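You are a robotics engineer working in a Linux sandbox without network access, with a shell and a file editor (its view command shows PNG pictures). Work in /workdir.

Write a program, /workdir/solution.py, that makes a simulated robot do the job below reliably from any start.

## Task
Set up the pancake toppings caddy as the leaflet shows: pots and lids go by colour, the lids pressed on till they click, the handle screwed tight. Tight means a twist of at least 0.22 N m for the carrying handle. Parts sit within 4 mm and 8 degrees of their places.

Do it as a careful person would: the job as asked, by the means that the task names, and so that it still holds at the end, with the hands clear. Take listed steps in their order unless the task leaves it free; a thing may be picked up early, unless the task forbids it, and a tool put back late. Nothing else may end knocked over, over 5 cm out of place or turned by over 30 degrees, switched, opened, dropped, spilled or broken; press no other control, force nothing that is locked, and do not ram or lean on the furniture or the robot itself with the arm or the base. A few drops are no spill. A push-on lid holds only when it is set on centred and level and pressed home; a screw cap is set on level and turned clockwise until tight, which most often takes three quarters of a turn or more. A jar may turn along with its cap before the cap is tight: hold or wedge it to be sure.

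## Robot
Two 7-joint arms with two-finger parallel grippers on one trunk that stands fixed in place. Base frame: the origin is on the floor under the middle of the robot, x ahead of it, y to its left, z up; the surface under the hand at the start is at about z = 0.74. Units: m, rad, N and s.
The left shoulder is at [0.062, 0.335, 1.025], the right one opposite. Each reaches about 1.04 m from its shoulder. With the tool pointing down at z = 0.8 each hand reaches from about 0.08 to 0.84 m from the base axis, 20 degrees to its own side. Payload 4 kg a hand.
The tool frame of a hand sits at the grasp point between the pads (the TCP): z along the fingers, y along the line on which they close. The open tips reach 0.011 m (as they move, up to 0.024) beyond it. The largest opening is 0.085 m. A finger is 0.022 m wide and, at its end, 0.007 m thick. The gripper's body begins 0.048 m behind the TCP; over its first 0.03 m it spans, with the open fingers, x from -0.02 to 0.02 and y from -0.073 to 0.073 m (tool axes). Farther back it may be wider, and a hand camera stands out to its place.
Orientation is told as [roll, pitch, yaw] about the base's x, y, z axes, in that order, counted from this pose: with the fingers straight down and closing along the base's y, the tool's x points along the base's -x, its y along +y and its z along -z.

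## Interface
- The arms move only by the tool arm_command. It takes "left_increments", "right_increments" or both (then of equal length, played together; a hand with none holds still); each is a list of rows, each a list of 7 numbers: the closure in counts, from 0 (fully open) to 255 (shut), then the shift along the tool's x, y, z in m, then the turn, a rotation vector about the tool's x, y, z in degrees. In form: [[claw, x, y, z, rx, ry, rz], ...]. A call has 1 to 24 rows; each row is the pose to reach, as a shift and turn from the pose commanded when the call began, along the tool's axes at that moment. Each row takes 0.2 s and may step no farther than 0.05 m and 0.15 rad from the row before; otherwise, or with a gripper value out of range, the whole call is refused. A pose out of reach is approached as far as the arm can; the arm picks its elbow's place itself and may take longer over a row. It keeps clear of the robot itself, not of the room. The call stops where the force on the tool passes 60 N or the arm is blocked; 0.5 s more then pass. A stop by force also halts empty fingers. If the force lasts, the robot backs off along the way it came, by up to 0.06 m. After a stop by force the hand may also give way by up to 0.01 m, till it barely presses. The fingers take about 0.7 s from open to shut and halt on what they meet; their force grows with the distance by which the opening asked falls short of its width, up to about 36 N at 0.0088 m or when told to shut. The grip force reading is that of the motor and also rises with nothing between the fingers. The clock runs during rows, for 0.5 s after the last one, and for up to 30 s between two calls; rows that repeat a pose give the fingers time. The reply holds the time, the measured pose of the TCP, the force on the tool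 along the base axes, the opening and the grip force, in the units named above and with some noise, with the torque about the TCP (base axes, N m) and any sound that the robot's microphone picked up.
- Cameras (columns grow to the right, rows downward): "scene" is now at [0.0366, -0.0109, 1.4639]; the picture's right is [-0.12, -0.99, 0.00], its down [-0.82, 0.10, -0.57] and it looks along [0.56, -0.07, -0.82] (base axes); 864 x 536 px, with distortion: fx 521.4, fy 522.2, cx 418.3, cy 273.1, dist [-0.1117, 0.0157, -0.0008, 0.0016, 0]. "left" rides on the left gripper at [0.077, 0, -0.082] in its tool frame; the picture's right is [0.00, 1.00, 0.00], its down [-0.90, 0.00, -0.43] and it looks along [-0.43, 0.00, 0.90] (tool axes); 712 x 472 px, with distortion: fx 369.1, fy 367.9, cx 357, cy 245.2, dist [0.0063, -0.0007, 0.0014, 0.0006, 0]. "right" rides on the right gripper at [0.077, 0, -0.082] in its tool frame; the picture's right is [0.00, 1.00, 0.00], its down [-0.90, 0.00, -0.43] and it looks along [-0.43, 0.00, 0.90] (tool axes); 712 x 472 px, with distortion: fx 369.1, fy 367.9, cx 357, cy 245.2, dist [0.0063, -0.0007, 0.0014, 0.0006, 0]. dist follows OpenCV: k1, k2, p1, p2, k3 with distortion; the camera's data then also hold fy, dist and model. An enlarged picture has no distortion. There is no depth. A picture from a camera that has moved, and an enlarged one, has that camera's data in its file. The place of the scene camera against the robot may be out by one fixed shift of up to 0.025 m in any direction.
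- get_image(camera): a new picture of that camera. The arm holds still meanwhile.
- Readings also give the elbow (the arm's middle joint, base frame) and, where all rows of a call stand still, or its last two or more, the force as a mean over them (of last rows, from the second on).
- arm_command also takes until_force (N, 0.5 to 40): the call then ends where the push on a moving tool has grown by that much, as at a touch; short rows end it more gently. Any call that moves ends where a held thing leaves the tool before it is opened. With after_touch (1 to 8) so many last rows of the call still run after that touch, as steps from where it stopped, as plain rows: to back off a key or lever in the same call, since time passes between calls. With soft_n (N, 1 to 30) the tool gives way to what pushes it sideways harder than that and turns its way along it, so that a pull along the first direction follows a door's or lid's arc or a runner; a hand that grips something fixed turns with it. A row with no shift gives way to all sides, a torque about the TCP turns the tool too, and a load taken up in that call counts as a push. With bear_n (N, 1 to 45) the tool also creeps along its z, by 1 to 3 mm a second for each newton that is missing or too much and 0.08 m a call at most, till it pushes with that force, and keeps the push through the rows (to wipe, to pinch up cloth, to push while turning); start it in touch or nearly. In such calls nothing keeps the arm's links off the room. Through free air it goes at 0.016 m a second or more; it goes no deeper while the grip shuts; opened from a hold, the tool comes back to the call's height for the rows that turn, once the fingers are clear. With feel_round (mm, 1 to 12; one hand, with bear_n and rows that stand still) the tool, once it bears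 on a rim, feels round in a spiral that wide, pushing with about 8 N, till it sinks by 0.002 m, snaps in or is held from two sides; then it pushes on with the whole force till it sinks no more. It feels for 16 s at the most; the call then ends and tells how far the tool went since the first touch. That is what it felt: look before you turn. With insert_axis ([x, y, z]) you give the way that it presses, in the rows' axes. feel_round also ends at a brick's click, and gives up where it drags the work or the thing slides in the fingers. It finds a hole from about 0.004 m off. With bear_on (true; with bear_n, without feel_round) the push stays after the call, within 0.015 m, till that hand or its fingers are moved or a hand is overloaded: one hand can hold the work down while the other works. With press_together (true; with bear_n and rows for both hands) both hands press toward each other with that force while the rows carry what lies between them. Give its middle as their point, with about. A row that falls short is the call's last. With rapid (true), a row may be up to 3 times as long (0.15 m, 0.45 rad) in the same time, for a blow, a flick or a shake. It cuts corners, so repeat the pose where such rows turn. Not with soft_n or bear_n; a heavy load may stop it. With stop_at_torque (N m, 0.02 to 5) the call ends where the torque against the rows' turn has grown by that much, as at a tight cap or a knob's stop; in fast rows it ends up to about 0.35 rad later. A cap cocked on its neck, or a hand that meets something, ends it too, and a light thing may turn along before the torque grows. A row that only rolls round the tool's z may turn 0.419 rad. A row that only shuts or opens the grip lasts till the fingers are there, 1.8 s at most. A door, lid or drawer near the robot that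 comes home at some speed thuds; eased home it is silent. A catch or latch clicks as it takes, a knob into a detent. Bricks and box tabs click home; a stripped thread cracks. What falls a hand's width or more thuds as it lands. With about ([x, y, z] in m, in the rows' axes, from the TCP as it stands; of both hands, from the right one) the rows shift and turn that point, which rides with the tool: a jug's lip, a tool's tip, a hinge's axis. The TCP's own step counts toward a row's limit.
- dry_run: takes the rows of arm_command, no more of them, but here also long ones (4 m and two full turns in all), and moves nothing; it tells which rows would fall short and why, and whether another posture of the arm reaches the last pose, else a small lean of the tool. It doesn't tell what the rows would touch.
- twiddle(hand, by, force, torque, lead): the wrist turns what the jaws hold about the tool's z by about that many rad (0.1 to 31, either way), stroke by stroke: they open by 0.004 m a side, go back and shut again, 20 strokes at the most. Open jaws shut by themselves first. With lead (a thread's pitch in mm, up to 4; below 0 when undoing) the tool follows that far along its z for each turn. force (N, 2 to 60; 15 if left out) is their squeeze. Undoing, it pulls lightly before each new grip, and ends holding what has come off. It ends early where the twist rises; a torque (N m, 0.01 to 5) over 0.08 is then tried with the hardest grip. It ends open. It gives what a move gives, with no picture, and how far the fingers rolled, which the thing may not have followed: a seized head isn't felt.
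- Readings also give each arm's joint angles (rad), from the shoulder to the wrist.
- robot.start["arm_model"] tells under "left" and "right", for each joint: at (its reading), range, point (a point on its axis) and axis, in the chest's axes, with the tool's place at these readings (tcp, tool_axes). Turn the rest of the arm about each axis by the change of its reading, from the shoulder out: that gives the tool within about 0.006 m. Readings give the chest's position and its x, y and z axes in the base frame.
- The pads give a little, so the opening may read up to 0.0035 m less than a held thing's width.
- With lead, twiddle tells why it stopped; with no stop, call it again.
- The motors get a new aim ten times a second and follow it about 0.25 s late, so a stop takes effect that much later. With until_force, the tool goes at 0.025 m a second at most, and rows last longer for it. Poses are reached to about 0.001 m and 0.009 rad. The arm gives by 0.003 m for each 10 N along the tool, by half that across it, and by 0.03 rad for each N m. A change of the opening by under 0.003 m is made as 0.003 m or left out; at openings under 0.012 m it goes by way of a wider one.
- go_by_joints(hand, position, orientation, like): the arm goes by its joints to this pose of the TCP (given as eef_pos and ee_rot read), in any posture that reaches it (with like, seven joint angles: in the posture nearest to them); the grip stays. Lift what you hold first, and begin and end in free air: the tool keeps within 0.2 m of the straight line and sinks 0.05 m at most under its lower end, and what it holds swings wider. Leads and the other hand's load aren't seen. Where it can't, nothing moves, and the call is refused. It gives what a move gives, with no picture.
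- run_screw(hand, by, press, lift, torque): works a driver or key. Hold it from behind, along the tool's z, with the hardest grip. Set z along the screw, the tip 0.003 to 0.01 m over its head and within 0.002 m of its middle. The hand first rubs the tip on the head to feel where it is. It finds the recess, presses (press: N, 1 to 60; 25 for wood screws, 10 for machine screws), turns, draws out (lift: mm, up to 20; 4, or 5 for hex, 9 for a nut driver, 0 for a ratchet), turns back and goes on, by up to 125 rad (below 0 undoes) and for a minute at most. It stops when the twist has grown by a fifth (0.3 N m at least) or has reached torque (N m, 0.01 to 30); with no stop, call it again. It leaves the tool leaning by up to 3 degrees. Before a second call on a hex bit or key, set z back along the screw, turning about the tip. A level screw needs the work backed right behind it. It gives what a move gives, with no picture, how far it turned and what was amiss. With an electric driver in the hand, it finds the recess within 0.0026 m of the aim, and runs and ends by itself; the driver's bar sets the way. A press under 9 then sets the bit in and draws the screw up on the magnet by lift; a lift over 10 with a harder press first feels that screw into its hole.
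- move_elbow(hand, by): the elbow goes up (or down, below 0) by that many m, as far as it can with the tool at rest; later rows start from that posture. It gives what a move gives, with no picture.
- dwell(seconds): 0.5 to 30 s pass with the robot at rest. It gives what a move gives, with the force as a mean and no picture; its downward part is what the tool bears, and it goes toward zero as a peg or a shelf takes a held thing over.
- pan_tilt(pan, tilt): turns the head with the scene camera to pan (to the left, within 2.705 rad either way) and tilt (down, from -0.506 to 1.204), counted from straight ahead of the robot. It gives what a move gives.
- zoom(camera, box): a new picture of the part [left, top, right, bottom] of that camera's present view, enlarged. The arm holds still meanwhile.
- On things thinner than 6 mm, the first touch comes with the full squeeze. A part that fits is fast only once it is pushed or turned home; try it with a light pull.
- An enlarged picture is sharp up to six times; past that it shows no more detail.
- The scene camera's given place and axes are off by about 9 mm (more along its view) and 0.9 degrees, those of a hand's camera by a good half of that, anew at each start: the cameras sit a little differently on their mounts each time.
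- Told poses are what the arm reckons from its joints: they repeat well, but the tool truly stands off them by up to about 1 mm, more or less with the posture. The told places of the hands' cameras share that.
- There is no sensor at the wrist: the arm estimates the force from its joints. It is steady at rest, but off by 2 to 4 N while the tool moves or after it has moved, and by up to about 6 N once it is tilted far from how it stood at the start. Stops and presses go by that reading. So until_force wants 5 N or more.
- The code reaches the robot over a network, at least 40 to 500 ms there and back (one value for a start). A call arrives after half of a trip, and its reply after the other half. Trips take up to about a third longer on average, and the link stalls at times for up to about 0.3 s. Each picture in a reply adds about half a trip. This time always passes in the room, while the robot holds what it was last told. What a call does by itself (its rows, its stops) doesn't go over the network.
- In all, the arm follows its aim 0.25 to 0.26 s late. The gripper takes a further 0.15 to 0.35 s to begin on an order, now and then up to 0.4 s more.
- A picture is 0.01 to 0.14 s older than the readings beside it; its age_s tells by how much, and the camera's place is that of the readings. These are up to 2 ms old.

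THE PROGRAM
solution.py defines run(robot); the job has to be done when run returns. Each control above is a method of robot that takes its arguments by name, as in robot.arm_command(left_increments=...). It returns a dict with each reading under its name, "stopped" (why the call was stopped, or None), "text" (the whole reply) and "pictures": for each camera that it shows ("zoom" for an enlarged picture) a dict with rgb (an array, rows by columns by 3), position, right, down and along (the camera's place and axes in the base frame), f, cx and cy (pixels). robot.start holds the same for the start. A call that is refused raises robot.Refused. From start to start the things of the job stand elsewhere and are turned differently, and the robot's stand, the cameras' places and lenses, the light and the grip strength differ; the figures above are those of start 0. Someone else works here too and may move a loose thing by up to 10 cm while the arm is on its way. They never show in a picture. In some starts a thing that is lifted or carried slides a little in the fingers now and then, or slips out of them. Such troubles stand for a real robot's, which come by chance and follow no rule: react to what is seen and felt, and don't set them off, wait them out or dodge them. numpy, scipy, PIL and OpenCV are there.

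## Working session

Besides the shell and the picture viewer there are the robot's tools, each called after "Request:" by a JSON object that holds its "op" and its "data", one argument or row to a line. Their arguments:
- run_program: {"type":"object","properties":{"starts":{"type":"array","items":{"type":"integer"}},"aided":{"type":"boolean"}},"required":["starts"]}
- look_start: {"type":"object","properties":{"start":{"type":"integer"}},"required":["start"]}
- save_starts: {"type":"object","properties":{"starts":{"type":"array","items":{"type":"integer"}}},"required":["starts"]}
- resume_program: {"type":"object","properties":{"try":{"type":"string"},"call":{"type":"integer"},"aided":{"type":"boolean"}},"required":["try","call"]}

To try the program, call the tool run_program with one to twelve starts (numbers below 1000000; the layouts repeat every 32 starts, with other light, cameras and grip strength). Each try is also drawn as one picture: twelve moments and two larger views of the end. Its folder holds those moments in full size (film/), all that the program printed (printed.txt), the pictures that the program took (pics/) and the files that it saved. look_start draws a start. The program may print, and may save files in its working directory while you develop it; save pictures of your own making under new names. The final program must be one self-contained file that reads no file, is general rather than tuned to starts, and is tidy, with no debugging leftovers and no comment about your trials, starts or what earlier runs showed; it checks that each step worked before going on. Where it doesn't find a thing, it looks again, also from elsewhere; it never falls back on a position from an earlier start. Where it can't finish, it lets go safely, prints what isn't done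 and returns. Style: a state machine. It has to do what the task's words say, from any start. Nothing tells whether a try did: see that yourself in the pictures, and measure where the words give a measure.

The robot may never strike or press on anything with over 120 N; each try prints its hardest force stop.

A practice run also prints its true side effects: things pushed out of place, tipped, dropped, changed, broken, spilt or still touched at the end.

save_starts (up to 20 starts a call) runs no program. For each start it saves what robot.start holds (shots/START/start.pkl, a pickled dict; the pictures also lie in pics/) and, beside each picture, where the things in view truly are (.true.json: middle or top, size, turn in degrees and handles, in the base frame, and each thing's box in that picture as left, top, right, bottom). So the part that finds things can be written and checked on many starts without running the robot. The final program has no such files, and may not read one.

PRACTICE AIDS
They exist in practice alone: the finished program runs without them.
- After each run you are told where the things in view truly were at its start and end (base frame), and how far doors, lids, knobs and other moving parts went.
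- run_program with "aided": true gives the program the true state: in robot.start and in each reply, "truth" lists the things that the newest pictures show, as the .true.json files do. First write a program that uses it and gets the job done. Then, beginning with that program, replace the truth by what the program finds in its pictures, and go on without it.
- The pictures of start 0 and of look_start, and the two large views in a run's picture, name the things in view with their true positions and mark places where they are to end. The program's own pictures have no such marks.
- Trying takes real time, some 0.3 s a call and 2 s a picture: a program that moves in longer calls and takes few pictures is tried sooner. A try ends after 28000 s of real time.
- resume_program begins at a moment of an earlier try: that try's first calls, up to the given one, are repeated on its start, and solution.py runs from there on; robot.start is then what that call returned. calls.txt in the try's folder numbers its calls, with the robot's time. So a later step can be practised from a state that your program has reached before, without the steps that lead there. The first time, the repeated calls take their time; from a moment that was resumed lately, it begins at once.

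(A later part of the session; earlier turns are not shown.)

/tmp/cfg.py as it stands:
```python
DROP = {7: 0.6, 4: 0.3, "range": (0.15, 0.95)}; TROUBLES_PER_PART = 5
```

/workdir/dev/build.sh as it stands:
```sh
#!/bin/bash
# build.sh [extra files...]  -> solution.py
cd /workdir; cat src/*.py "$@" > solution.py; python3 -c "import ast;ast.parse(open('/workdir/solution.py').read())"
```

```bash
cd /workdir; cat src/70_job*
```

```text
# --------------------------------------------------------------------------------------
# The job.
# --------------------------------------------------------------------------------------

HOVER = 0.07
SQUEEZE = 0.009
LEAD_IN = 0.004
MOVED_AT_MOST = 0.14
TIGHT_TORQUE = 0.33
THREAD_PITCH_MM = 1.25
PRESS_LIMIT = 52
SPIN_TOLERANCE = 0.075
TROUBLES_PER_PART = 10
MOST_PUSHES = 8


class State(enum.Enum):
    """Each state names the method of `Job` that works it and returns the next state."""

    CALIBRATE = "calibrate"
    SURVEY = "survey"
    CHOOSE = "choose"
    PUSH = "push"
    APPROACH = "approach"
    GRASP = "grasp"
    CARRY = "carry"
    INSERT = "insert"
    SCREW = "screw"
    PRESS = "press"
    RELEASE = "release"
    INSPECT = "inspect"
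    RECOVER = "recover"
    GIVE_UP = "give_up"
    END = None


class Job:
    def __init__(self, robot):
        self.link = Link(robot)
        self.arms = [Arm(self.link, name) for name in ("left", "right")]
        self.head = Head(self.link, self.arms)
        self.table = Table()
        self.calibrated = False
        self.part = None        # the part being worked on
        self.plan = None        # its present move
        self.held = None        # its pose in the tool frame while it is in the hand
        self.taken = None       # that pose as it was when the fingers shut
        self.portrait = None
        self.lost_at = None     # where the hand was at the last trouble
        self.troubles = Counter()
        self.pushes = 0

    def run(self):
        state = State.CALIBRATE
        while state is not State.END:
            try:
                state = getattr(self, state.value)()
            except Trouble as trouble:
                print(f"{self.part.name if self.part else state.value}: {trouble}")
                self.troubles[self.part] += 1
                if state is State.GIVE_UP:
                    break
                state = State.RECOVER if self.troubles[self.part] < TROUBLES_PER_PART else State.GIVE_UP
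        missing = [part.name for part in self.table.parts if not part.done]
        print("Not done: " + ", ".join(missing) if missing else "The caddy is set up.")

    # ---- States ----

    def calibrate(self):
        """Learns how each camera really sits on its mount, from things on the table."""
        table = self.table
        for arm in self.arms:
            arm.unfold()
        self.head.face(0)
        wide = self.head.look()
        for thing in table.search_order:
            table.put_best(thing, wide)
        seen, measured = {thing: thing.where for thing in table.landmarks()}, []
        if not seen:
            raise Trouble("nothing is in sight")
        for arm in self.arms:
            target = min(seen, key=lambda part: length(part.middle[:2] - (0.5, 0.28 * arm.side)) - part.model.radius)
            measured += calibrate_hand(arm, self.views_of(arm, target.middle, (0.34, 0.32, 0.29, 0.27, 0.26), 0.06), table)
        calibrate_head(wide, table, {thing: seen[thing] for thing in measured})
        self.calibrated = True
        return State.SURVEY

    def survey(self):
        """Finds everything that is not in the caddy yet."""
        self.park()
        wide = self.head.look()
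        for thing in map(self.table.marker, self.table.search_order):
            large = thing.model.radius > 0.065 and not self.is_doubtful(thing)
            if not (large and thing.place and self.table.confirm(thing, [wide], 0.04)):
                self.locate(thing, wide)
        return State.CHOOSE

    def choose(self):
        """Takes up the easiest part of the leaflet's next step."""
        table = self.table
        waiting = [part for part in table.parts if not part.done]
        if not waiting:
            return State.INSPECT
        self.part = waiting[0]
        self.review()
        step = sorted((part for part in waiting if part.step == waiting[0].step), key=lambda part: part.middle[0])
        plans = ((part, plan_transfer(table, self.arms, part)) for part in step)
        self.part, self.plan = next(((part, plan) for part, plan in plans if plan), (self.part, None))
        if not self.plan:
            return State.PUSH
        if self.plan.goal.holder and table.marker(self.plan.goal.holder) is table.cooler:
            self.sight(self.plan.arm, table.cooler)
        return State.APPROACH

    def push(self):
        """Slides a part that no grip can take over the table with the shut fingers."""
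        table, part = self.table, self.part
        self.pushes += 1
        if self.pushes > MOST_PUSHES or part.holder or not (plan := plan_push(table, self.arms, part)):
            raise Trouble("no grip gets it to its place")
        arm, tool, push = plan
        on_part, arm.opening = inverse(part.where) @ tool, 0.0
        self.go(arm, arm.in_reach(shift(z=0.05) @ tool))
        if not table.confirm(part, [arm.look()]):
            raise Trouble("it is not where it was")
        press = shift(z=-0.005 * (part.model in (ICE_PACK, DECK)))
        arm.feel(shift(z=0.02) @ part.where @ on_part, press @ part.where @ on_part)
        arm.follow([press @ arm.tool, shift(*push) @ press @ arm.tool], step=0.007, until_force=16)
        arm.rise(0.05, draw=0.008)
        part.place, self.lost_at = None, place_of(arm.tool)
        return State.SURVEY

    def approach(self):
        """Hovers over the part and measures it; plans anew if it is not where it was thought to be."""
        table, part = self.table, self.part
        for _ in range(4):
            if part.tumbled:
                self.sight(self.plan.arm, part)
                self.replan()
            arm, grip, planned = self.plan.arm, self.plan.grip, part.where
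            arm.opening = grip.width + grip.slack
            self.go(arm, arm.in_reach(shift(z=HOVER) @ self.grip_pose()))
            self.measure(table.marker(part), [arm.look()])
            if apart(part.where, planned) < 0.008 and room_for(arm, grip, self.grip_pose(), table.solids(part)) > 0.001:
                return State.GRASP
            self.replan()
        raise Trouble("it does not stay in one place")

    def grasp(self):
        table, part, arm, grip = self.table, self.part, self.plan.arm, self.plan.grip
        tool, marker, from_above = self.grip_pose(), table.marker(part), arm.view
        arm.move([arm.in_reach(shift(z=HOVER - 0.01) @ tool)])
        if arm.feel(arm.in_reach(shift(z=0.03) @ tool), tool):
            raise Trouble("the fingers touched something on the way down")
        arm.settle(tool)
        if not table.confirm(marker, [arm.look()], 0.004):
            raise Trouble("it is no longer between the fingers")
        table.confirm(marker, [from_above, arm.view], 0.002)
        arm.set_opening(grip.width - SQUEEZE)
        if not arm.grips(grip.width):
            part.place = None
            raise Trouble(f"the fingers shut to {arm.gap * 1000:.0f} mm")
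        # The pads centre the part and square it up; only its place along them is taken from the pictures.
        along, _, depth = place_of(inverse(arm.tool) @ self.grip_pose())
        self.held = self.taken = shift(along, 0, depth) @ inverse(grip.tool)
        self.portrait = Portrait(arm.look_at_hand(), part.model.at(self.held))
        arm.rise(part.entry if part.holder else 0.025)
        return State.CARRY

    def carry(self):
        """Brings the part over its goal and lines it up there."""
        part, arm, goal = self.part, self.plan.arm, self.plan.goal
        part.place = None
        self.go(arm, self.goal_pose(self.entry()))
        for _ in range(3):
            aim = self.goal_pose(self.entry())
            self.measure_hold()
            if goal.holder:
                self.measure_holder(arm.view.behind(part.model.at(arm.tool @ self.held)))
            self.go(arm, self.goal_pose(self.entry()))
            if apart(aim, self.goal_pose(self.entry())) < 0.002:
                break
        arm.settle(self.goal_pose(self.entry()))
        return State.INSERT

    def insert(self):
        """Lowers the part by feel; the height at which it stops tells whether it went in."""
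        part, arm, seated = self.part, self.plan.arm, self.plan.goal.holder is not None
        self.link.heard = ""
        for feeling_round in (True, True, False):
            if not arm.feel(shift(z=-self.height() - 0.014) @ arm.tool):
                raise Trouble("it met nothing at its place")
            sunk = arm.lean(0.006 if seated else 0.004)
            if self.height() > part.play:
                self.measure_hold()
            self.check_hold()
            if self.height() < (part.play if seated else 0.012):
                if self.plan.final and part.model is HANDLE:
                    return State.SCREW
                return State.PRESS if self.plan.final and part.model in LIDS.values() else State.RELEASE
            if seated and sunk < 0.005 and feeling_round:
                arm.command([arm.tool] * 2, bear_n=8, feel_round=3, insert_axis=(-arm.tool[2, :3]).tolist())
        raise Trouble(f"it stopped {self.height() * 1000:.0f} mm above its place")

    def screw(self):
        """Turns the handle down the post till the twist reaches the tight torque."""
        arm, turned = self.plan.arm, 0.0
        self.square_up()
        self.part.place, self.held = self.plan.goal, None
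        for _ in range(4):
            reply = self.link.call("twiddle", hand=arm.name, by=25, force=20, torque=TIGHT_TORQUE, lead=THREAD_PITCH_MM)
            turned += reply["fingers rolled"]
            if "torque asked for" in (reply["stopped"] or ""):
                if turned > 2 * np.pi:
                    return State.RELEASE
                self.link.call("twiddle", hand=arm.name, by=-turned - np.pi, force=40, lead=-THREAD_PITCH_MM)
                raise Trouble("it is cocked on the thread")
        raise Trouble("it does not get tight")

    def press(self):
        """Presses the lid harder and harder till it clicks, unless it has clicked on the way down."""
        arm = self.plan.arm
        if "snap" not in self.link.heard:
            self.square_up()
            arm.lean(0.004, until=lambda: "snap" in self.link.heard or arm.reading("ft_force")[2] > PRESS_LIMIT)
        if "snap" not in self.link.heard:
            raise Trouble("it did not click")
        return State.RELEASE

    def release(self):
        """Lets go and rises; the parts that can sit askew are looked at as well."""
        part = self.part
        part.place = self.plan.goal
        self.let_go()
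        if part.model is SPOON and part.holder:
            self.check_spoon()
        elif self.plan.final and part.model in (ICE_PACK, DECK):
            self.check_seat()
        part.done = self.plan.final
        return State.CHOOSE

    def inspect(self):
        """With the hands clear, looks once more at what shows of the caddy; a hand gives a second opinion."""
        table = self.table
        self.part = self.plan = None
        self.park()
        self.head.look()
        zoomed = self.head.zoom(table.deck.middle + (0, 0, 0.03), 0.15)
        self.measure(table.deck, [zoomed])
        for part in table.parts:
            if part.model in (HANDLE, SPOON, *LIDS.values()) and not table.stays(part, [zoomed]):
                top = moved(part.where, (0, 0, part.model.points[:, 2].max()))
                views = self.views_of(self.arms[int(top[1] < 0)], top, (0.2, 0.2))
                self.measure(table.deck, views)
                if not table.stays(part, views):
                    self.part, self.lost_at, part.done, part.place = part, top, False, None
                    raise Trouble("it is no longer in its place")
        self.park()
        return State.END

    def recover(self):
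        """Gets clear after a trouble; goes on with the part if it is still well held, else looks for it."""
        if not self.calibrated:
            return State.CALIBRATE
        if not self.plan:
            return State.SURVEY
        part, arm = self.part, self.plan.arm
        self.lost_at = place_of(arm.tool)
        if self.held is not None:
            part.place = None
            with contextlib.suppress(Trouble):
                self.check_hold()
                arm.rise(np.clip(self.entry() - self.height(), 0.01, 0.08))
                if arm.is_contorted():
                    self.travel(arm, arm.home)
                    arm.unfold()
                self.replan(set_down=self.troubles[part] % 2 == 0)
                return State.CARRY
        self.clear_hand()
        self.plan = None
        return State.SURVEY

    def give_up(self):
        """Lays down what is in the hand and gets the hands clear."""
        if self.plan:
            self.clear_hand()
        self.park()
        return State.END

    # ---- The present move ----

    def replan(self, set_down=False):
        held = None if self.held is None else (self.plan.arm, self.plan.grip._replace(tool=inverse(self.held)))
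        plan = plan_transfer(self.table, self.arms, self.part, held, set_down)
        if not plan:
            raise Trouble("no grip gets it to its place")
        self.plan = plan

    def entry(self):
        return self.part.entry if self.plan.goal.holder else 0.02

    def grip_pose(self):
        return self.part.where @ self.plan.way @ self.plan.grip.tool

    def goal_pose(self, height):
        """The tool's pose with the held part that high above its goal."""
        return shift(z=height) @ self.plan.goal.where @ inverse(self.held)

    def height(self):
        return (self.plan.arm.tool @ self.held - self.plan.goal.where)[2, 3]

    def check_hold(self):
        if not self.plan.arm.grips(self.plan.grip.width):
            raise Trouble("it slipped out of the fingers")

    def measure_hold(self):
        """Follows the part if it has slid or swung between the pads since it was last seen there."""
        self.check_hold()
        slide = self.portrait.follow(self.plan.arm.look_at_hand(), spins=self.part.model in (DECK, SPOON))
        if slide is not None:
            self.held = slide @ self.held

    def square_up(self):
        """If the part has slid in the fingers, takes it anew where it stands on its seat's lead-in."""
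        arm, width = self.plan.arm, self.plan.grip.width
        if self.held is not self.taken:
            arm.set_opening(width + 0.008)
            self.held = self.taken
            arm.move([self.goal_pose(LEAD_IN)], step=0.005, angle_step=0.05)
            arm.set_opening(width - SQUEEZE)
            self.check_hold()

    def let_go(self):
        arm, grip = self.plan.arm, self.plan.grip
        arm.set_opening(max(arm.gap, grip.width + grip.slack))
        self.held = None
        arm.rise(HOVER - 0.012, draw=0.012)

    def clear_hand(self):
        """Lays whatever still hangs in the fingers on bare table, opens them and rises."""
        arm = self.plan.arm
        if self.held is not None and arm.gap > arm.opening + 0.002:
            self.held = shift(z=0.05) @ self.held
            tools = [pose(spot + (0, 0, 0.2), arm.tool[:3, :3]) for spot in self.table.free_spots(self.part)]
            with contextlib.suppress(Trouble):
                self.go(arm, min(tools, key=lambda tool: arm.strain(tool) + 3 * apart(tool, arm.tool), default=arm.tool))
            arm.feel(shift(z=TABLE + 0.01 - moved(arm.tool, arm.hand.skin)[:, 2].min()) @ arm.tool)
        if self.held is not None or arm.tool[2, 3] < TABLE + 0.16:
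            self.let_go()

    def check_seat(self):
        """Measures the ice pack or the deck where it was let go."""
        table, part, goal, view = self.table, self.part, self.plan.goal, self.plan.arm.look()
        if part is not table.deck:
            table.confirm(table.cooler, [view], 0.004)
        fit = table.fit(part, [view], goal.where, 0.008)
        if not part.shows_in(fit):
            part.place = None
            raise Trouble("it is not in its place")
        if apart(fit.where, goal.where) > (0.01 if part is table.deck else 0.003):
            part.place = Place(table.cooler, inverse(table.cooler.where) @ fit.where)
            raise Trouble("it sits askew")
        if part is table.deck:
            table.seat_deck(fit.where)

    def check_spoon(self):
        """Measures which way the spoon faces, for it can spin between the pads."""
        table, part, goal = self.table, self.part, self.plan.goal
        views = self.views_of(self.plan.arm, moved(part.where, (0, 0, 0.1)), (0.155, 0.155))
        table.confirm(table.marker(part), views, 0.004)
        if not table.measure_spin(part, views, 180 if self.troubles[part] else 60):
            part.place = None
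            raise Trouble("it does not stand in its hole")
        if self.plan.final and abs(bearing((inverse(goal.seat) @ part.place.seat)[:, 0])) > SPIN_TOLERANCE:
            raise Trouble("it faces the wrong way")

    def measure_holder(self, view):
        """Measures what the part is to go into, past the part; by the head if the part hides too much."""
        table = self.table
        marker = table.marker(self.plan.goal.holder)
        if self.part is not table.deck and table.confirm(marker, [view], 0.004):
            return
        carried = self.part.model.at(self.plan.arm.tool @ self.held)
        views = [view, self.head.zoom(marker.middle, marker.model.radius + 0.03).behind(carried)]
        fit = table.fit(marker, views[1:], marker.where, 0.004)
        if fit.in_sight > 30 and not marker.shows_in(fit) and not table.seek(marker, views, marker.middle, MOVED_AT_MOST):
            raise Trouble(f"the {marker.name} is not where it was")

    # ---- Moving and looking ----

    def go(self, arm, goal):
        """Moves the hand, with what it holds, by a clear way; the other hand goes home first."""
        self.park(but=arm)
        self.travel(arm, goal)

    def travel(self, arm, goal):
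        hand = hand_model(round(1000 * max(arm.gap, arm.opening))).skin
        change = to_step(inverse(arm.tool) @ goal)
        if length(change[:3]) < 0.012 and length(change[3:]) < 0.12:
            arm.move([goal])
        elif self.held is not None and arm is self.plan.arm:
            arm.move(route(arm, goal, hand, moved(self.held, self.part.model.skin), self.table.solids()), step=0.03)
        else:
            arm.move(route(arm, goal, hand, np.zeros((0, 3)), self.table.solids()))

    def park(self, but=None):
        for arm in self.arms:
            if arm is not but and apart(arm.tool, arm.home) > 0.03:
                self.travel(arm, arm.home)
            if arm is not but and arm.is_contorted():
                arm.unfold()

    def views_of(self, arm, point, distances, margin=0.025, slant=0.0):
        """Pictures of a point by the hand's camera, from as many sides as there are distances."""
        views, used = [], []
        for distance in distances:
            tools = (tool for farther in (0, 0.04, 0.09)
                     for tool in viewpoints(arm, point, distance + farther, slant, used, self.table.solids(), margin))
            tool = next(tools, None)
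            if tool is None:
                raise Trouble(f"the {arm.name} hand finds no place to look from")
            self.go(arm, tool)
            used.append(tool)
            views.append(arm.look())
        return views

    def measure(self, thing, views):
        """Measures the thing in the views; searches them if someone has moved it."""
        table = self.table
        if not table.confirm(thing, views, min(thing.model.radius / 4, 0.02)):
            if thing.tumbled or not table.seek(thing, views, thing.middle, MOVED_AT_MOST):
                raise Trouble(f"the {thing.name} is not where it was")

    def sight(self, arm, thing):
        """Measures the thing closely, from two sides; from three if it has tumbled."""
        distances = [0.15 + 0.7 * thing.model.radius] * (2 + thing.tumbled)
        views = self.views_of(arm, thing.middle, distances, slant=0.25 * thing.tumbled)
        if not (thing.tumbled and self.table.examine(thing, views, thing.middle, 0.06)):
            self.measure(thing, views)

    def is_doubtful(self, thing):
        """A part that has given trouble may have fallen over, so only a hand's pictures count for it."""
        return thing in self.table.parts and not thing.done and self.troubles[thing] > 0

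    def locate(self, thing, wide):
        """Searches the whole table: in the head's picture, then with the hands' cameras."""
        table, doubtful = self.table, self.is_doubtful(thing)
        if not thing.holder:
            thing.place = None
        spots = [moved(fit.where, thing.model.middle) for fit in table.candidates(thing, [wide])[:3]]
        if not doubtful and any(table.seek(thing, [self.head.zoom(spot, thing.model.radius + 0.04)], spot, 0.04) for spot in spots):
            return
        spots += [(x, y) for x in (0.45, 0.75) for y in (0.3, 0.05, -0.2, -0.45)]
        if doubtful and self.lost_at is not None:
            spots.insert(0, self.lost_at)
        relief = Relief(table.solids(thing))
        for x, y, *_ in spots:
            arm, spot = self.arms[int(y < 0)], np.r_[x, y, relief.under(np.array([(x, y)]), 15) + 0.01]
            with contextlib.suppress(Trouble):
                views = self.views_of(arm, spot, (0.28, 0.28, 0.28), margin=0.06, slant=0.25)
                if doubtful and table.examine(thing, views, spot, 0.2) or table.seek(thing, views, spot, 0.2):
                    return self.sight(arm, thing)
        raise Trouble(f"the {thing.name} is nowhere to be seen")

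    def review(self):
        """Glances over the table and follows the loose things that someone has moved."""
        table, wide = self.table, self.head.look()
        for thing in table.search_order:
            if thing.place and not thing.tumbled and table.marker(thing) is thing:
                fit = table.fit(thing, [wide], thing.where, 0.008)
                if fit.in_sight > 20 and fit.support < 0.6 * thing.enough:
                    table.seek(thing, [self.head.zoom(thing.middle, MOVED_AT_MOST + thing.model.radius)],
                               thing.middle, MOVED_AT_MOST)


def run(robot):
    Job(robot).run()
```

```bash
cd /workdir; cp -r src /tmp/src_020; dev/build.sh; wc -l solution.py; cat dev/debug.py | head -120; cat dev/show.sh
```

```text
2100 solution.py


# ---- development hooks ----
import pickle, time, traceback
np.set_printoptions(precision=4, suppress=True, linewidth=200)
_LOG = open("log.txt", "w", buffering=1); _REC = open("replies.pkl", "wb"); _G = {"n": 0, "truth": {}, "job": None}
_NAMES = {"cooler": "marble cooler", "deck": "caddy deck", "ice pack": "ice pack", "spoon": "topping spoon", "handle": "carrying handle", "red pot": "cranberry pot",
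          "green pot": "chives pot", "yellow pot": "apple sauce pot", "blue pot": "sour cream pot", **{c + " lid": c + " pot lid" for c in CORNERS}}
def log(*a): print("%d|%.0f" % (_G["n"], _G["job"].link.readings["clock"] if _G["job"] else 0), *a, file=_LOG)
def mm(x): return "(" + " ".join("%.1f" % (v * 1000) for v in x) + ")"
def delta(a, b): return mm(place_of(b) - place_of(a)) + "%.1fd" % np.degrees(length(to_step(inverse(a) @ b)[3:]))
def terr(thing, where):
    ts = _G["truth"].get(_NAMES.get(thing.name))
    if not ts: return ""
    c = moved(where, thing.model.middle); t = min(ts, key=lambda t: length(np.array(t["centre"]) - c))
    if tilt_of(where) > 0.1 or t.get("tilt", 0) > 5: return "C" + mm(c - t["centre"]) + " tilt %.0f/%s z%.0f" % (np.degrees(tilt_of(where)), t.get("tilt"), (t["centre"][2] - TABLE) * 1000)
    t = min(ts, key=lambda t: length(np.array(t["centre"][:2]) - where[:2, 3]))
    return "T" + mm(np.r_[where[:2, 3] - t["centre"][:2], where[2, 3] - t["foot_top_z"][0]]) + ("" if thing.model.round else "%.1fd" % (np.degrees(wrapped(2 * (bearing(where[:2, 0]) - np.radians(t["yaw"])))) / 2))
def _strip(r): return {**r, "pictures": {k: {a: b for a, b in p.items() if a != "rgb"} for k, p in (r.get("pictures") or {}).items()}}
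_call = Link.call
def _logged_call(self, control, **k):
    _G["n"] += 1
    try: r = _call(self, control, **k)
    except Trouble:
        pickle.dump((control, k, None), _REC); raise
    pickle.dump((control, k, _strip(r)), _REC); _REC.flush()
    if r.get("pictures") and r.get("truth"):
        _G["truth"] = {}
        for t in r["truth"]: _G["truth"].setdefault(t["name"], []).append(t)
    heard = r["text"].partition("heard:")[2].strip()[:60]
    st = r.get("stopped")
    if control == "twiddle": log("   twiddle", r.get("fingers rolled"), r.get("strokes"), st, r[k["hand"] + "_eef_pos"], r[k["hand"] + "_wrist_torque"])
    elif st or heard or "feel_round" in k: log("   ", control, "STOP" if st else "", "touch" if st and "as much as was asked" in st else st or "", heard, r["text"].partition("first touch:")[2][:32].replace("\n", " ") + r["text"][:0] if "feel_round" in k else "")
    return r
Link.call = _logged_call
def _wrap(cls, name, after):
    f = getattr(cls, name)
    def g(self, *a, **k):
        r = f(self, *a, **k); after(self, r, *a, **k); return r
    setattr(cls, name, g)
_fit = Table.fit
def _logged_fit(self, thing, views, where, spread, *a):
    f = _fit(self, thing, views, where, spread, *a)
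    import sys
    who = sys._getframe(1).f_code.co_name
    if who in ("confirm", "release", "measure_holder", "stays") or who == "review" and f.support < 0.6 * thing.enough and f.in_sight > 20:
        log("  fit", who[:4], thing.name, "%.2f/%d" % (f.support, f.in_sight), delta(where, f.where), terr(thing, f.where))
    return f
Table.fit = _logged_fit
def _cands(self, r, thing, views, around=None, radius=None):
    import sys
    if sys._getframe(2).f_code.co_name != "calibrate_hand": log("  cand", thing.name, radius, *["%.2f/%d@%s%s" % (f.support, f.in_sight, mm(f.where[:2, 3]), terr(thing, f.where) if i == 0 else "") for i, f in enumerate(r[:3])])
_wrap(Table, "candidates", _cands)
def _exam(self, r, part, views, around, radius):
    log("  exam", part.name, radius, mm(around[:2]), r, *([mm(part.middle), terr(part, part.where)] if r else [[(t["centre"], t.get("tilt")) for t in _G["truth"].get(_NAMES.get(part.name), [])][:4]]))
_wrap(Table, "examine", _exam)
_wrap(Table, "measure_spin", lambda self, r, spoon, views, most: log("  spin", r, "%.1f" % np.degrees(bearing(spoon.where[:, 0])), "true", [t["yaw"] for t in _G["truth"].get("topping spoon", []) if length(np.array(t["centre"]) - spoon.middle) < 0.02]))
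def _mount(camera): return "[" + " ".join("%.2f" % (v * 1000) for v in to_step(camera.mount)) + "]"
_ch = calibrate_hand
def calibrate_hand(arm, views, table):
    r = _ch(arm, views, table); log("  calib True", _mount(arm.camera), *[t.name + terr(t, t.where) for t in r]); return r
_chd = calibrate_head
def calibrate_head(view, table, seen):
    _chd(view, table, seen); log("  calib True", _mount(view.camera))
def _state(name):
    f = getattr(Job, name)
    def g(self):
        _G["job"] = self; t0 = time.process_time(); p = self.plan
        extra = ""
        if name == "approach":
            t = self.grip_pose(); extra = "%s cost %.1f w%.0f yaw %.0f lean %.0f final %s from %s to %s" % (p.arm.name, p.cost, p.grip.width * 1000, np.degrees(wrapped(yaw_and_lean(t)[0])), np.degrees(lean_of(t)), p.final, mm(self.part.middle), mm(place_of(p.goal.where)))
        if name in ("carry",): extra = "held " + delta(inverse(p.grip.tool), self.held) + " gap %.1f" % (p.arm.gap * 1000)
        if name in ("release", "screw", "press") and self.held is not None: extra = "at " + delta(p.goal.where, p.arm.tool @ self.held) + " F%s" % p.arm.reading("ft_force")
        if name in ("choose", "recover"):
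            T = self.table
            pickle.dump(dict(cams=[(c.mount, c.told_mount, c.white) for c in (self.arms[0].camera, self.arms[1].camera, self.head.camera)],
                things=[(t.place and (T.things.index(t.holder) if t.holder else None, t.place.seat), getattr(t, "done", None), self.troubles[t]) for t in T.things],
                openings=[a.opening for a in self.arms], part=self.part and T.things.index(self.part), state=name, model=self.link.robot.start.get("arm_model"), shoulders=[a.shoulder for a in self.arms]), open("state_%d_%s.pkl" % (_G["n"], name), "wb"))
        log(name.upper(), self.part.name if self.part else "", extra)
        try: return f(self)
        except Trouble as e:
            log("TROUBLE", e); raise
        finally:
            if time.process_time() - t0 > 8: log("  cpu %.0f" % (time.process_time() - t0))
    setattr(Job, name, g)
for _s in State:
    if _s.value: _state(_s.value)
_mh = Job.measure_hold
def _logged_mh(self):
    h = self.held; _mh(self)
    if h is not self.held: log("  SLID", delta(h, self.held))
    log("  hold", terr(self.part, self.plan.arm.tool @ self.held))
Job.measure_hold = _logged_mh
_wrap(Arm, "lean", lambda self, r, *a, **k: log("  lean sank %.1f" % (r * 1000), "h %.1f" % (_G["job"].height() * 1000) if _G["job"].held is not None else ""))
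_run = run
def run(robot):
    pickle.dump(_strip(robot.start), _REC)
    try: _run(robot)
    except Exception:
        log("CRASH", traceback.format_exc()); raise
    log("END")
#!/bin/bash
# show.sh run from to [grep -v pattern]
awk -F'|' -v a=$2 -v b=$3 '$1+0>=a && $1+0<=b' /workdir/runs/$1/log.txt | grep -vE "${4:-CHOOSE|GRASP|INSERT|STOP touch|cpu}" | sed -E 's/^([0-9]+)\|[0-9]+ +/\1 /; s/fit conf/c/' | cut -c1-150
```

Request:
{"op": "run_program", "data": {
  "starts": [34,37]
}}

```text
start 34: the program ran to its end; ended at 1108 s after 652 calls; force stops 0; side effects: none; picture: runs/020_start34/film.png
truly, at the start (base frame, m): marble cooler middle [0.524, 0.068, 0.783], turned -172.0 degrees; ice pack middle [0.708, -0.039, 0.748], turned -176.0 degrees; ice pack middle [0.785, -0.03, 0.748], turned 0.0 degrees; sour cream pot middle [0.751, -0.231, 0.766], turned -80.0 degrees; apple sauce pot middle [0.677, -0.17, 0.766], turned -83.0 degrees; chives pot middle [0.771, -0.158, 0.766], turned -94.0 degrees; cranberry pot middle [0.675, -0.248, 0.766], turned -103.0 degrees; caddy deck middle [0.456, 0.318, 0.754], turned 78.0 degrees; topping spoon middle [0.691, 0.481, 0.809], turned -90.0 degrees; topping spoon middle [0.69, 0.431, 0.809], turned -90.0 degrees; topping spoon middle [0.69, 0.381, 0.809], turned -90.0 degrees; topping spoon middle [0.69, 0.331, 0.809], turned -90.0 degrees; blue pot lid middle [0.86, -0.333, 0.752], turned -96.0 degrees; yellow pot lid middle [0.569, -0.199, 0.752], turned -101.0 degrees; green pot lid middle [0.594, -0.353, 0.752], turned 23.0 degrees; red pot lid middle [0.399, -0.096, 0.752], turned -33.0 degrees
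truly, at the end (base frame, m): marble cooler middle [0.525, 0.067, 0.783], turned -172.0 degrees; sour cream pot middle [0.47, 0.098, 0.797], turned -100.0 degrees; apple sauce pot middle [0.569, 0.113, 0.797], turned -65.0 degrees; chives pot middle [0.482, 0.022, 0.797], turned -60.0 degrees; cranberry pot middle [0.582, 0.036, 0.797], turned -118.0 degrees; caddy deck middle [0.525, 0.067, 0.799], turned 9.0 degrees; topping spoon middle [0.438, 0.014, 0.815], turned 9.0 degrees; topping spoon middle [0.426, 0.091, 0.815], turned 9.0 degrees; topping spoon middle [0.626, 0.042, 0.815], turned 10.0 degrees; topping spoon middle [0.613, 0.12, 0.815], turned 7.0 degrees; blue pot lid middle [0.47, 0.098, 0.828], turned -45.0 degrees; yellow pot lid middle [0.569, 0.113, 0.828], turned -79.0 degrees; green pot lid middle [0.482, 0.022, 0.828], turned 56.0 degrees; red pot lid middle [0.582, 0.036, 0.828], turned -22.0 degrees; carrying handle middle [0.525, 0.067, 0.846], turned -1.0 degrees; end cap middle [0.555, 0.545, 0.748], turned -90.0 degrees
spoon: it faces the wrong way
spoon: it faces the wrong way
The caddy is set up.

start 37: the program ran to its end; ended at 1362 s after 498 calls; force stops 0; side effects: none; picture: runs/020_start37/film.png
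truly, at the start (base frame, m): marble cooler middle [0.53, -0.108, 0.783], turned 4.0 degrees; ice pack middle [0.735, 0.03, 0.748], turned 0.0 degrees; ice pack middle [0.719, -0.151, 0.748], turned 177.0 degrees; sour cream pot middle [0.801, -0.377, 0.766], turned 112.0 degrees; apple sauce pot middle [0.613, -0.259, 0.766], turned -85.0 degrees; chives pot middle [0.694, -0.307, 0.766], turned -78.0 degrees; cranberry pot middle [0.615, -0.367, 0.766], turned -88.0 degrees; caddy deck middle [0.408, 0.212, 0.754], turned -139.0 degrees; topping spoon middle [0.696, 0.373, 0.809], turned -83.0 degrees; topping spoon middle [0.703, 0.323, 0.809], turned -83.0 degrees; topping spoon middle [0.709, 0.273, 0.809], turned -83.0 degrees; topping spoon middle [0.715, 0.224, 0.809], turned -83.0 degrees; blue pot lid middle [0.76, -0.528, 0.752], turned 174.0 degrees; yellow pot lid middle [0.534, -0.342, 0.752], turned -100.0 degrees; green pot lid middle [0.621, -0.463, 0.752], turned 119.0 degrees; red pot lid middle [0.526, -0.256, 0.752], turned -91.0 degrees
truly, at the end (base frame, m): marble cooler middle [0.529, -0.113, 0.783], turned 4.0 degrees; ice pack middle [0.479, -0.117, 0.762], turned 3.0 degrees; ice pack middle [0.579, -0.108, 0.762], turned -176.0 degrees; sour cream pot middle [0.801, -0.377, 0.766], turned 112.0 degrees; apple sauce pot middle [0.613, -0.259, 0.766], turned -85.0 degrees; chives pot middle [0.694, -0.307, 0.766], turned -78.0 degrees; cranberry pot middle [0.615, -0.367, 0.766], turned -88.0 degrees; caddy deck middle [0.529, -0.113, 0.799], turned -176.0 degrees; topping spoon middle [0.696, 0.373, 0.809], turned -83.0 degrees; topping spoon middle [0.703, 0.323, 0.809], turned -83.0 degrees; topping spoon middle [0.709, 0.273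, 0.809], turned -83.0 degrees; topping spoon middle [0.715, 0.224, 0.809], turned -83.0 degrees; blue pot lid middle [0.76, -0.528, 0.752], turned 174.0 degrees; yellow pot lid middle [0.534, -0.342, 0.752], turned -100.0 degrees; green pot lid middle [0.621, -0.463, 0.752], turned 119.0 degrees; red pot lid middle [0.526, -0.256, 0.752], turned -91.0 degrees
handle: no clear way for the right hand
handle: no clear way for the right hand
handle: no clear way for the right hand
handle: no clear way for the right hand
handle: no clear way for the right hand
handle: no clear way for the right hand
handle: no clear way for the right hand
handle: no clear way for the right hand
handle: no clear way for the right hand
handle: no clear way for the right hand
Not done: handle, red pot, green pot, yellow pot, blue pot, red lid, green lid, yellow lid, blue lid, spoon, spoon, spoon, spoon
```

```bash
cd /workdir; ls runs/020_start37 | head; cat runs/020_start37/calls.txt | sed -n '95,200p' | cut -c1-200
```

```text
calls.txt
film
film.png
pics
printed.txt
solution.py
95 206.7 s get_image
96 208.4 s arm_command
97 213.6 s arm_command
98 213.9 s get_image
99 215.2 s arm_command
100 217.5 s arm_command
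101 218.9 s arm_command
102 220.0 s arm_command
103 221.6 s arm_command
104 223.2 s arm_command
105 223.4 s get_image
106 223.9 s get_image
107 230.5 s arm_command
108 232.3 s arm_command
109 237.8 s arm_command
110 238.1 s get_image
111 243.2 s arm_command
112 243.5 s get_image
113 248.6 s arm_command
114 248.8 s get_image
115 250.0 s arm_command
116 253.4 s arm_command
117 254.4 s arm_command
118 255.3 s arm_command
119 256.3 s arm_command
120 257.3 s arm_command
121 257.6 s get_image
122 259.4 s arm_command
123 259.7 s get_image
124 261.5 s arm_command
125 266.7 s arm_command
126 266.9 s get_image
127 268.2 s zoom
128 269.5 s arm_command
129 270.4 s arm_command
130 271.4 s arm_command
131 272.4 s arm_command
132 273.4 s arm_command
133 276.9 s arm_command
134 278.0 s arm_command
135 279.2 s arm_command
136 280.8 s arm_command
137 282.3 s arm_command
138 282.6 s get_image
139 283.1 s get_image
140 291.7 s arm_command
141 292.0 s get_image
142 297.9 s arm_command
143 300.1 s arm_command
144 300.4 s get_image
145 302.8 s arm_command
146 303.1 s get_image
147 315.4 s arm_command
148 317.1 s arm_command
149 322.8 s arm_command
150 325.7 s arm_command
151 325.9 s get_image
152 326.6 s zoom
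153 327.2 s zoom
154 327.7 s zoom
155 328.3 s zoom
156 334.8 s arm_command
157 336.1 s arm_command
158 336.5 s get_image
159 341.9 s arm_command
160 342.1 s get_image
161 347.8 s arm_command
162 348.0 s get_image
163 358.7 s arm_command
164 359.0 s get_image
165 364.8 s arm_command
166 368.5 s arm_command
167 368.8 s get_image
168 373.2 s arm_command
169 373.5 s get_image
170 380.1 s zoom
171 380.8 s zoom
172 381.4 s zoom
173 382.2 s zoom
174 382.8 s get_image
175 393.4 s arm_command
176 394.6 s arm_command
177 400.4 s arm_command
178 403.1 s arm_command
179 403.4 s get_image
180 409.2 s arm_command
181 411.5 s arm_command
182 411.9 s get_image
183 414.5 s arm_command
184 414.8 s get_image
185 426.4 s arm_command
186 428.0 s arm_command
187 434.0 s arm_command
188 436.7 s arm_command
189 439.9 s go_by_joints
190 440.2 s get_image
191 440.8 s zoom
192 441.5 s zoom
193 442.1 s zoom
194 442.7 s zoom
195 450.1 s arm_command
196 451.6 s arm_command
197 451.9 s get_image
198 458.0 s arm_command
199 458.3 s get_image
200 464.0 s arm_command
```

View /workdir/runs/020_start37/film.png

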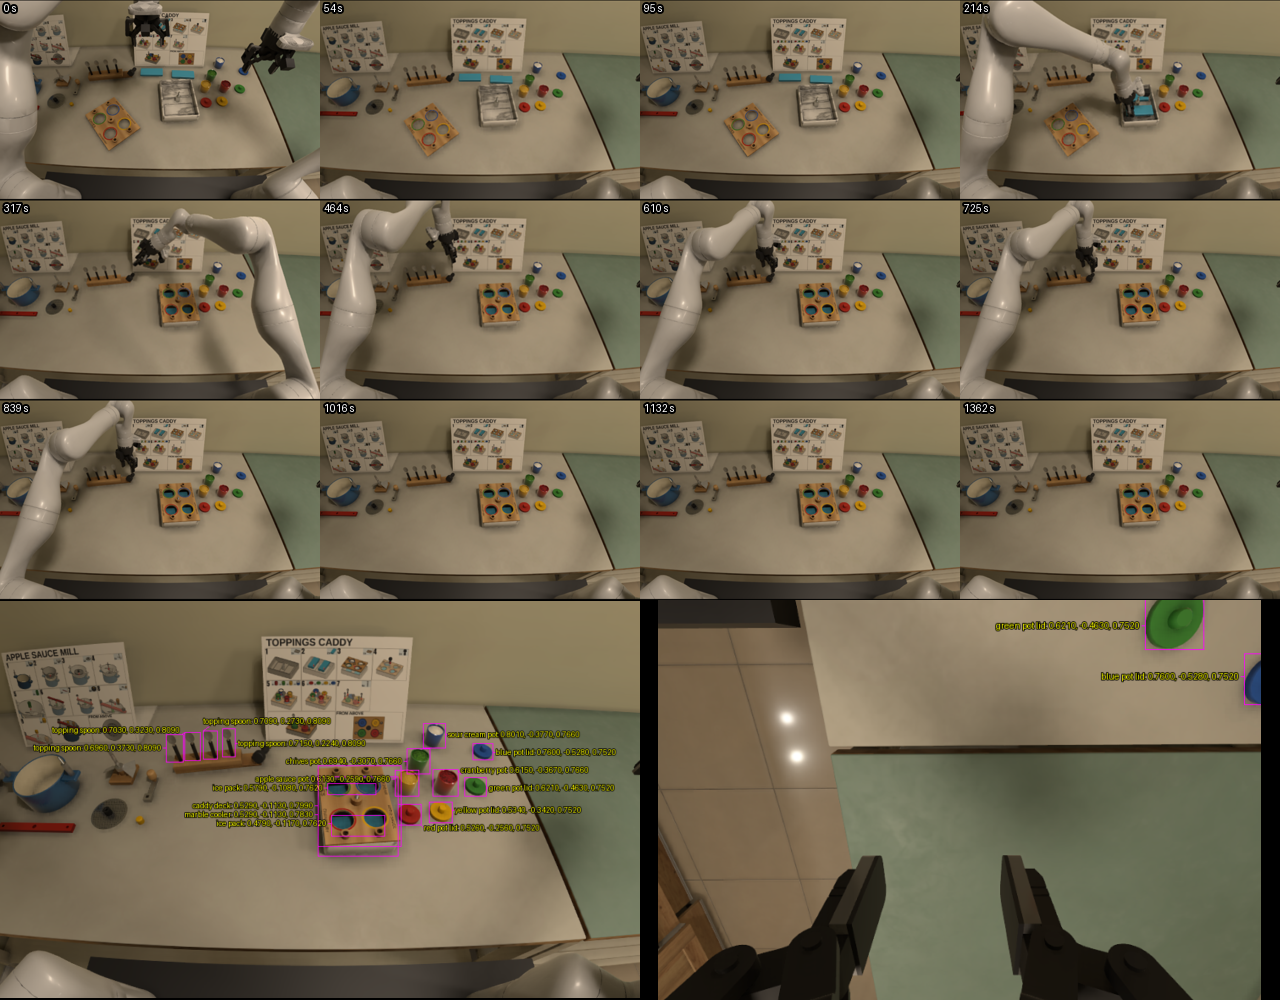

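```bash
cd /workdir; echo "TROUBLES_PER_PART = 2" > /tmp/cfg.py; dev/build.sh dev/debug.py /tmp/cfg.py; cat dev/replay.py; cat dev/t52.py; cat dev/edit.py
```

```text
"""replay.py run_dir : exec helpers; load(run) -> calls list; view(run,n) -> View with the calibration of that run"""
exec(open('/workdir/dev/lib.py').read())
import re
class Run:
    def __init__(s,name):
        s.d='/workdir/runs/'+name; f=open(s.d+'/replies.pkl','rb'); s.start=pickle.load(f); s.calls=[None]
        while True:
            try: s.calls.append(pickle.load(f))
            except Exception: break
        s.log=open(s.d+'/log.txt').read(); m=re.findall(r'calib True \[([^\]]*)\]',s.log)[-3:]
        s.cams={}
        for i,k in enumerate(('left','right','scene')):
            p=dict(s.start['pictures'][k],rgb=cv2.imread(s.d+f'/pics/000_{k}.png')[...,::-1])
            s.cams[k]=Camera(p,told_frame(p) if i==2 else toolpose(s.start,k))
            if len(m)==3: s.cams[k].mount=from_step(np.array(m[i].split(),float)/1000)
        s.cams['zoom']=s.cams.get('scene')
        s.files=dict(zip(s.looks(),sorted((f for f in glob.glob(s.d+'/pics/*.png') if '/000_' not in f),key=lambda f:int(os.path.basename(f).split('_')[0]))))
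    def reply(s,n):
        r=dict(s.calls[n][2]); r['pictures']={k:dict(p,rgb=cv2.imread(s.files[n])[...,::-1].copy()) for k,p in r['pictures'].items()}
        return r
    def tool(s,n,h):
        while h+'_eef_pos' not in s.calls[n][2]: n-=1
        return toolpose(s.calls[n][2],h),s.calls[n][2][h+'_finger_gap']
    def view(s,n):
        r=s.reply(n); k,p=list(r['pictures'].items())[0]; scr=[]; t=told_frame(p)
        if k in('left','right'):
            t,g=s.tool(n,k); scr=hand_model(round(g*1000)).fingers.at(t)
        return View(p,s.cams[k],t,scr)
    def truth(s,n): return truth_of(s.calls[n][2].get('truth',[]))
    def looks(s,a=0,b=10**6): return [n for n in range(max(a,1),min(b,len(s.calls))) if s.calls[n][0] in('get_image','zoom')]

def load_state(run,name):
    """Table and arms as they were at a saved state"""
    st=pickle.load(open(f'/workdir/runs/{run}/state_{name}.pkl','rb')); t=Table()
    for th,(pl,done,_) in zip(t.things,st['things']):
        th.place=pl and Place(t.things[pl[0]] if pl[0] is not None else None,pl[1])
        if done is not None: th.done=done
    L=Link(FakeRobot(0)); arms=[Arm(L,n) for n in('left','right')]
    for a,s in zip(arms,st['shoulders']): a.shoulder=s; set_tool(a,a.home)
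    return t,arms,(t.things[st['part']] if st['part'] else None)
exec(open('/workdir/dev/replay.py').read())
t,arms,part=load_state(sys.argv[1],sys.argv[2]); part=[p for p in t.parts if not p.done and p.place and not p.holder][0]
im=np.full((700,1200,3),255,np.uint8)
def px(p): return np.int32(np.c_[600-np.array(p)[:,1]*1000,1000-np.array(p)[:,0]*1000])
for so in t.solids(part): cv2.polylines(im,[cv2.convexHull(px(so.points))],True,(160,160,160))
for so in solids_of([part]): cv2.polylines(im,[cv2.convexHull(px(so.points))],True,(0,0,255))
cv2.imwrite('/tmp/a.png',im[:500,100:800])
p=plan_transfer(t,arms,part); print(part.middle,p and (p.arm.name,desc(part.where@p.way@p.grip.tool),p.cost))
d=plan_push(t,arms,part); print(d and (d[0].name,desc(d[1]),d[2]))
def sub(path, old, new, count=1):
    p='/workdir/src/'+path; s=open(p).read()
    assert s.count(old)>=1, (path, old)
    assert count!=1 or s.count(old)==1, ('many', path, old)
    open(p,'w').write(s.replace(old,new))
def between(path, start, end, new):
    p='/workdir/src/'+path; s=open(p).read(); a=s.index(start); b=s.index(end,a+1) if end else len(s)
    open(p,'w').write(s[:a]+new+s[b:])
```

Request:
{"op": "run_program", "data": {
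  "starts": [37],
  "aided": true
}}

```text
start 37: the program ran to its end; ended at 431 s after 184 calls; force stops 0; side effects: none; picture: runs/021_start37/film.png
truly, at the start (base frame, m): marble cooler middle [0.53, -0.108, 0.783], turned 4.0 degrees; ice pack middle [0.735, 0.03, 0.748], turned 0.0 degrees; ice pack middle [0.719, -0.151, 0.748], turned 177.0 degrees; sour cream pot middle [0.801, -0.377, 0.766], turned 112.0 degrees; apple sauce pot middle [0.613, -0.259, 0.766], turned -85.0 degrees; chives pot middle [0.694, -0.307, 0.766], turned -78.0 degrees; cranberry pot middle [0.615, -0.367, 0.766], turned -88.0 degrees; caddy deck middle [0.408, 0.212, 0.754], turned -139.0 degrees; topping spoon middle [0.696, 0.373, 0.809], turned -83.0 degrees; topping spoon middle [0.703, 0.323, 0.809], turned -83.0 degrees; topping spoon middle [0.709, 0.273, 0.809], turned -83.0 degrees; topping spoon middle [0.715, 0.224, 0.809], turned -83.0 degrees; blue pot lid middle [0.76, -0.528, 0.752], turned 174.0 degrees; yellow pot lid middle [0.534, -0.342, 0.752], turned -100.0 degrees; green pot lid middle [0.621, -0.463, 0.752], turned 119.0 degrees; red pot lid middle [0.526, -0.256, 0.752], turned -91.0 degrees
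truly, at the end (base frame, m): marble cooler middle [0.53, -0.108, 0.783], turned 4.0 degrees; ice pack middle [0.479, -0.111, 0.762], turned 4.0 degrees; ice pack middle [0.58, -0.104, 0.762], turned -176.0 degrees; sour cream pot middle [0.801, -0.377, 0.766], turned 112.0 degrees; apple sauce pot middle [0.613, -0.259, 0.766], turned -85.0 degrees; chives pot middle [0.694, -0.307, 0.766], turned -78.0 degrees; cranberry pot middle [0.615, -0.367, 0.766], turned -88.0 degrees; caddy deck middle [0.53, -0.108, 0.799], turned -177.0 degrees; topping spoon middle [0.696, 0.373, 0.809], turned -83.0 degrees; topping spoon middle [0.703, 0.323, 0.809], turned -83.0 degrees; topping spoon middle [0.709, 0.273, 0.809], turned -83.0 degrees; topping spoon middle [0.715, 0.224, 0.809], turned -83.0 degrees; blue pot lid middle [0.76, -0.528, 0.752], turned 174.0 degrees; yellow pot lid middle [0.534, -0.342, 0.752], turned -100.0 degrees; green pot lid middle [0.621, -0.463, 0.752], turned 119.0 degrees; red pot lid middle [0.526, -0.256, 0.752], turned -91.0 degrees
handle: no clear way for the right hand
handle: no clear way for the right hand
Not done: handle, red pot, green pot, yellow pot, blue pot, red lid, green lid, yellow lid, blue lid, spoon, spoon, spoon, spoon
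```

```bash
cd /workdir; dev/show.sh 021_start37 130 190 ; ls runs/021_start37/*.pkl
```

```text
130 lean sank 0.0 h -0.1
130 RELEASE deck at (-0.4 0.6 -0.1)0.3d F[-0.5  0.8  1.3]
134 APPROACH handle right cost 12.1 w36 yaw 151 lean 37 final False from (733.0 143.0 755.4) to (480.0 80.0 740.0)
141 exam handle 0.06 (733.0 143.0) True (731.1 142.0 761.3) 
141 TROUBLE no clear way for the right hand
141 RECOVER handle 
143 SURVEY handle 
146 c leaflet 0.89/179 (-0.2 0.0 0.0)0.1d 
146 c spoon rack 1.00/103 (-0.0 -0.0 -0.0)0.0d 
146 c deck 0.82/187 (0.8 -0.2 -0.0)0.1d T(0.9 0.8 -0.5)0.6d
146 cand red lid None 0.96/24@(527.4 -255.5)T(1.4 0.5 -0.0)
147 cand red lid 0.04 0.99/113@(526.1 -255.9)T(0.1 0.1 0.0)
147 cand green lid None 0.96/24@(622.3 -462.3)T(1.3 0.7 -0.0)
148 cand green lid 0.04 1.00/101@(621.0 -462.7)T(-0.0 0.3 0.0)
148 cand yellow lid None 1.00/24@(535.6 -341.7)T(1.6 0.3 -0.0)
149 cand yellow lid 0.04 1.00/110@(534.3 -342.0)T(0.3 -0.0 0.0)
149 cand blue lid None 0.86/21@(758.5 -524.8)T(-1.5 3.2 -0.0)
150 cand blue lid 0.04 0.99/89@(760.5 -527.3)T(0.5 0.7 -0.0)
150 cand handle None 0.89/35@(761.2 132.8) 0.41/37@(668.0 138.2) 0.00/0@(613.1 -177.5)
157 exam handle 0.2 (725.1 99.1) True (731.3 140.2 761.5) 
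164 exam handle 0.06 (731.3 140.2) True (731.3 140.4 760.8) 
164 cand red pot None 0.79/24@(615.9 -365.8)T(0.9 1.2 0.0) 0.40/15@(439.6 612.7) 0.03/24@(638.9 -378.3)
165 cand red pot 0.04 0.80/88@(616.0 -367.0)T(1.0 0.0 0.0) 0.06/86@(638.8 -386.8)
165 cand green pot None 0.79/24@(693.9 -305.0)T(-0.1 2.0 0.0) 0.04/24@(729.6 -321.3)
166 cand green pot 0.04 0.73/83@(694.4 -306.4)T(0.4 0.6 0.0) 0.06/80@(734.2 -318.4)
166 cand yellow pot None 0.62/24@(612.3 -257.6)T(-0.7 1.4 0.0) 0.15/24@(649.3 -273.0)
167 cand yellow pot 0.04 0.71/90@(613.8 -259.1)T(0.8 -0.1 0.0) 0.04/87@(654.8 -273.2)
167 cand blue pot None 0.54/24@(806.4 -376.8)T(5.4 0.2 0.0) 0.00/19@(638.0 -213.0) 0.00/24@(644.0 -327.0)
168 cand blue pot 0.04 0.81/75@(801.3 -376.6)T(0.3 0.4 -0.0)
169 APPROACH handle right cost 10.1 w36 yaw -37 lean 47 final False from (731.3 140.4 760.8) to (480.0 80.0 740.0)
179 exam handle 0.06 (731.3 140.4) True (731.4 142.0 761.1) 
179 TROUBLE no clear way for the right hand
179 GIVE_UP handle 
184 END
runs/021_start37/replies.pkl
runs/021_start37/state_133_choose.pkl
runs/021_start37/state_141_recover.pkl
runs/021_start37/state_168_choose.pkl
runs/021_start37/state_38_choose.pkl
runs/021_start37/state_62_choose.pkl
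runs/021_start37/state_97_choose.pkl
```

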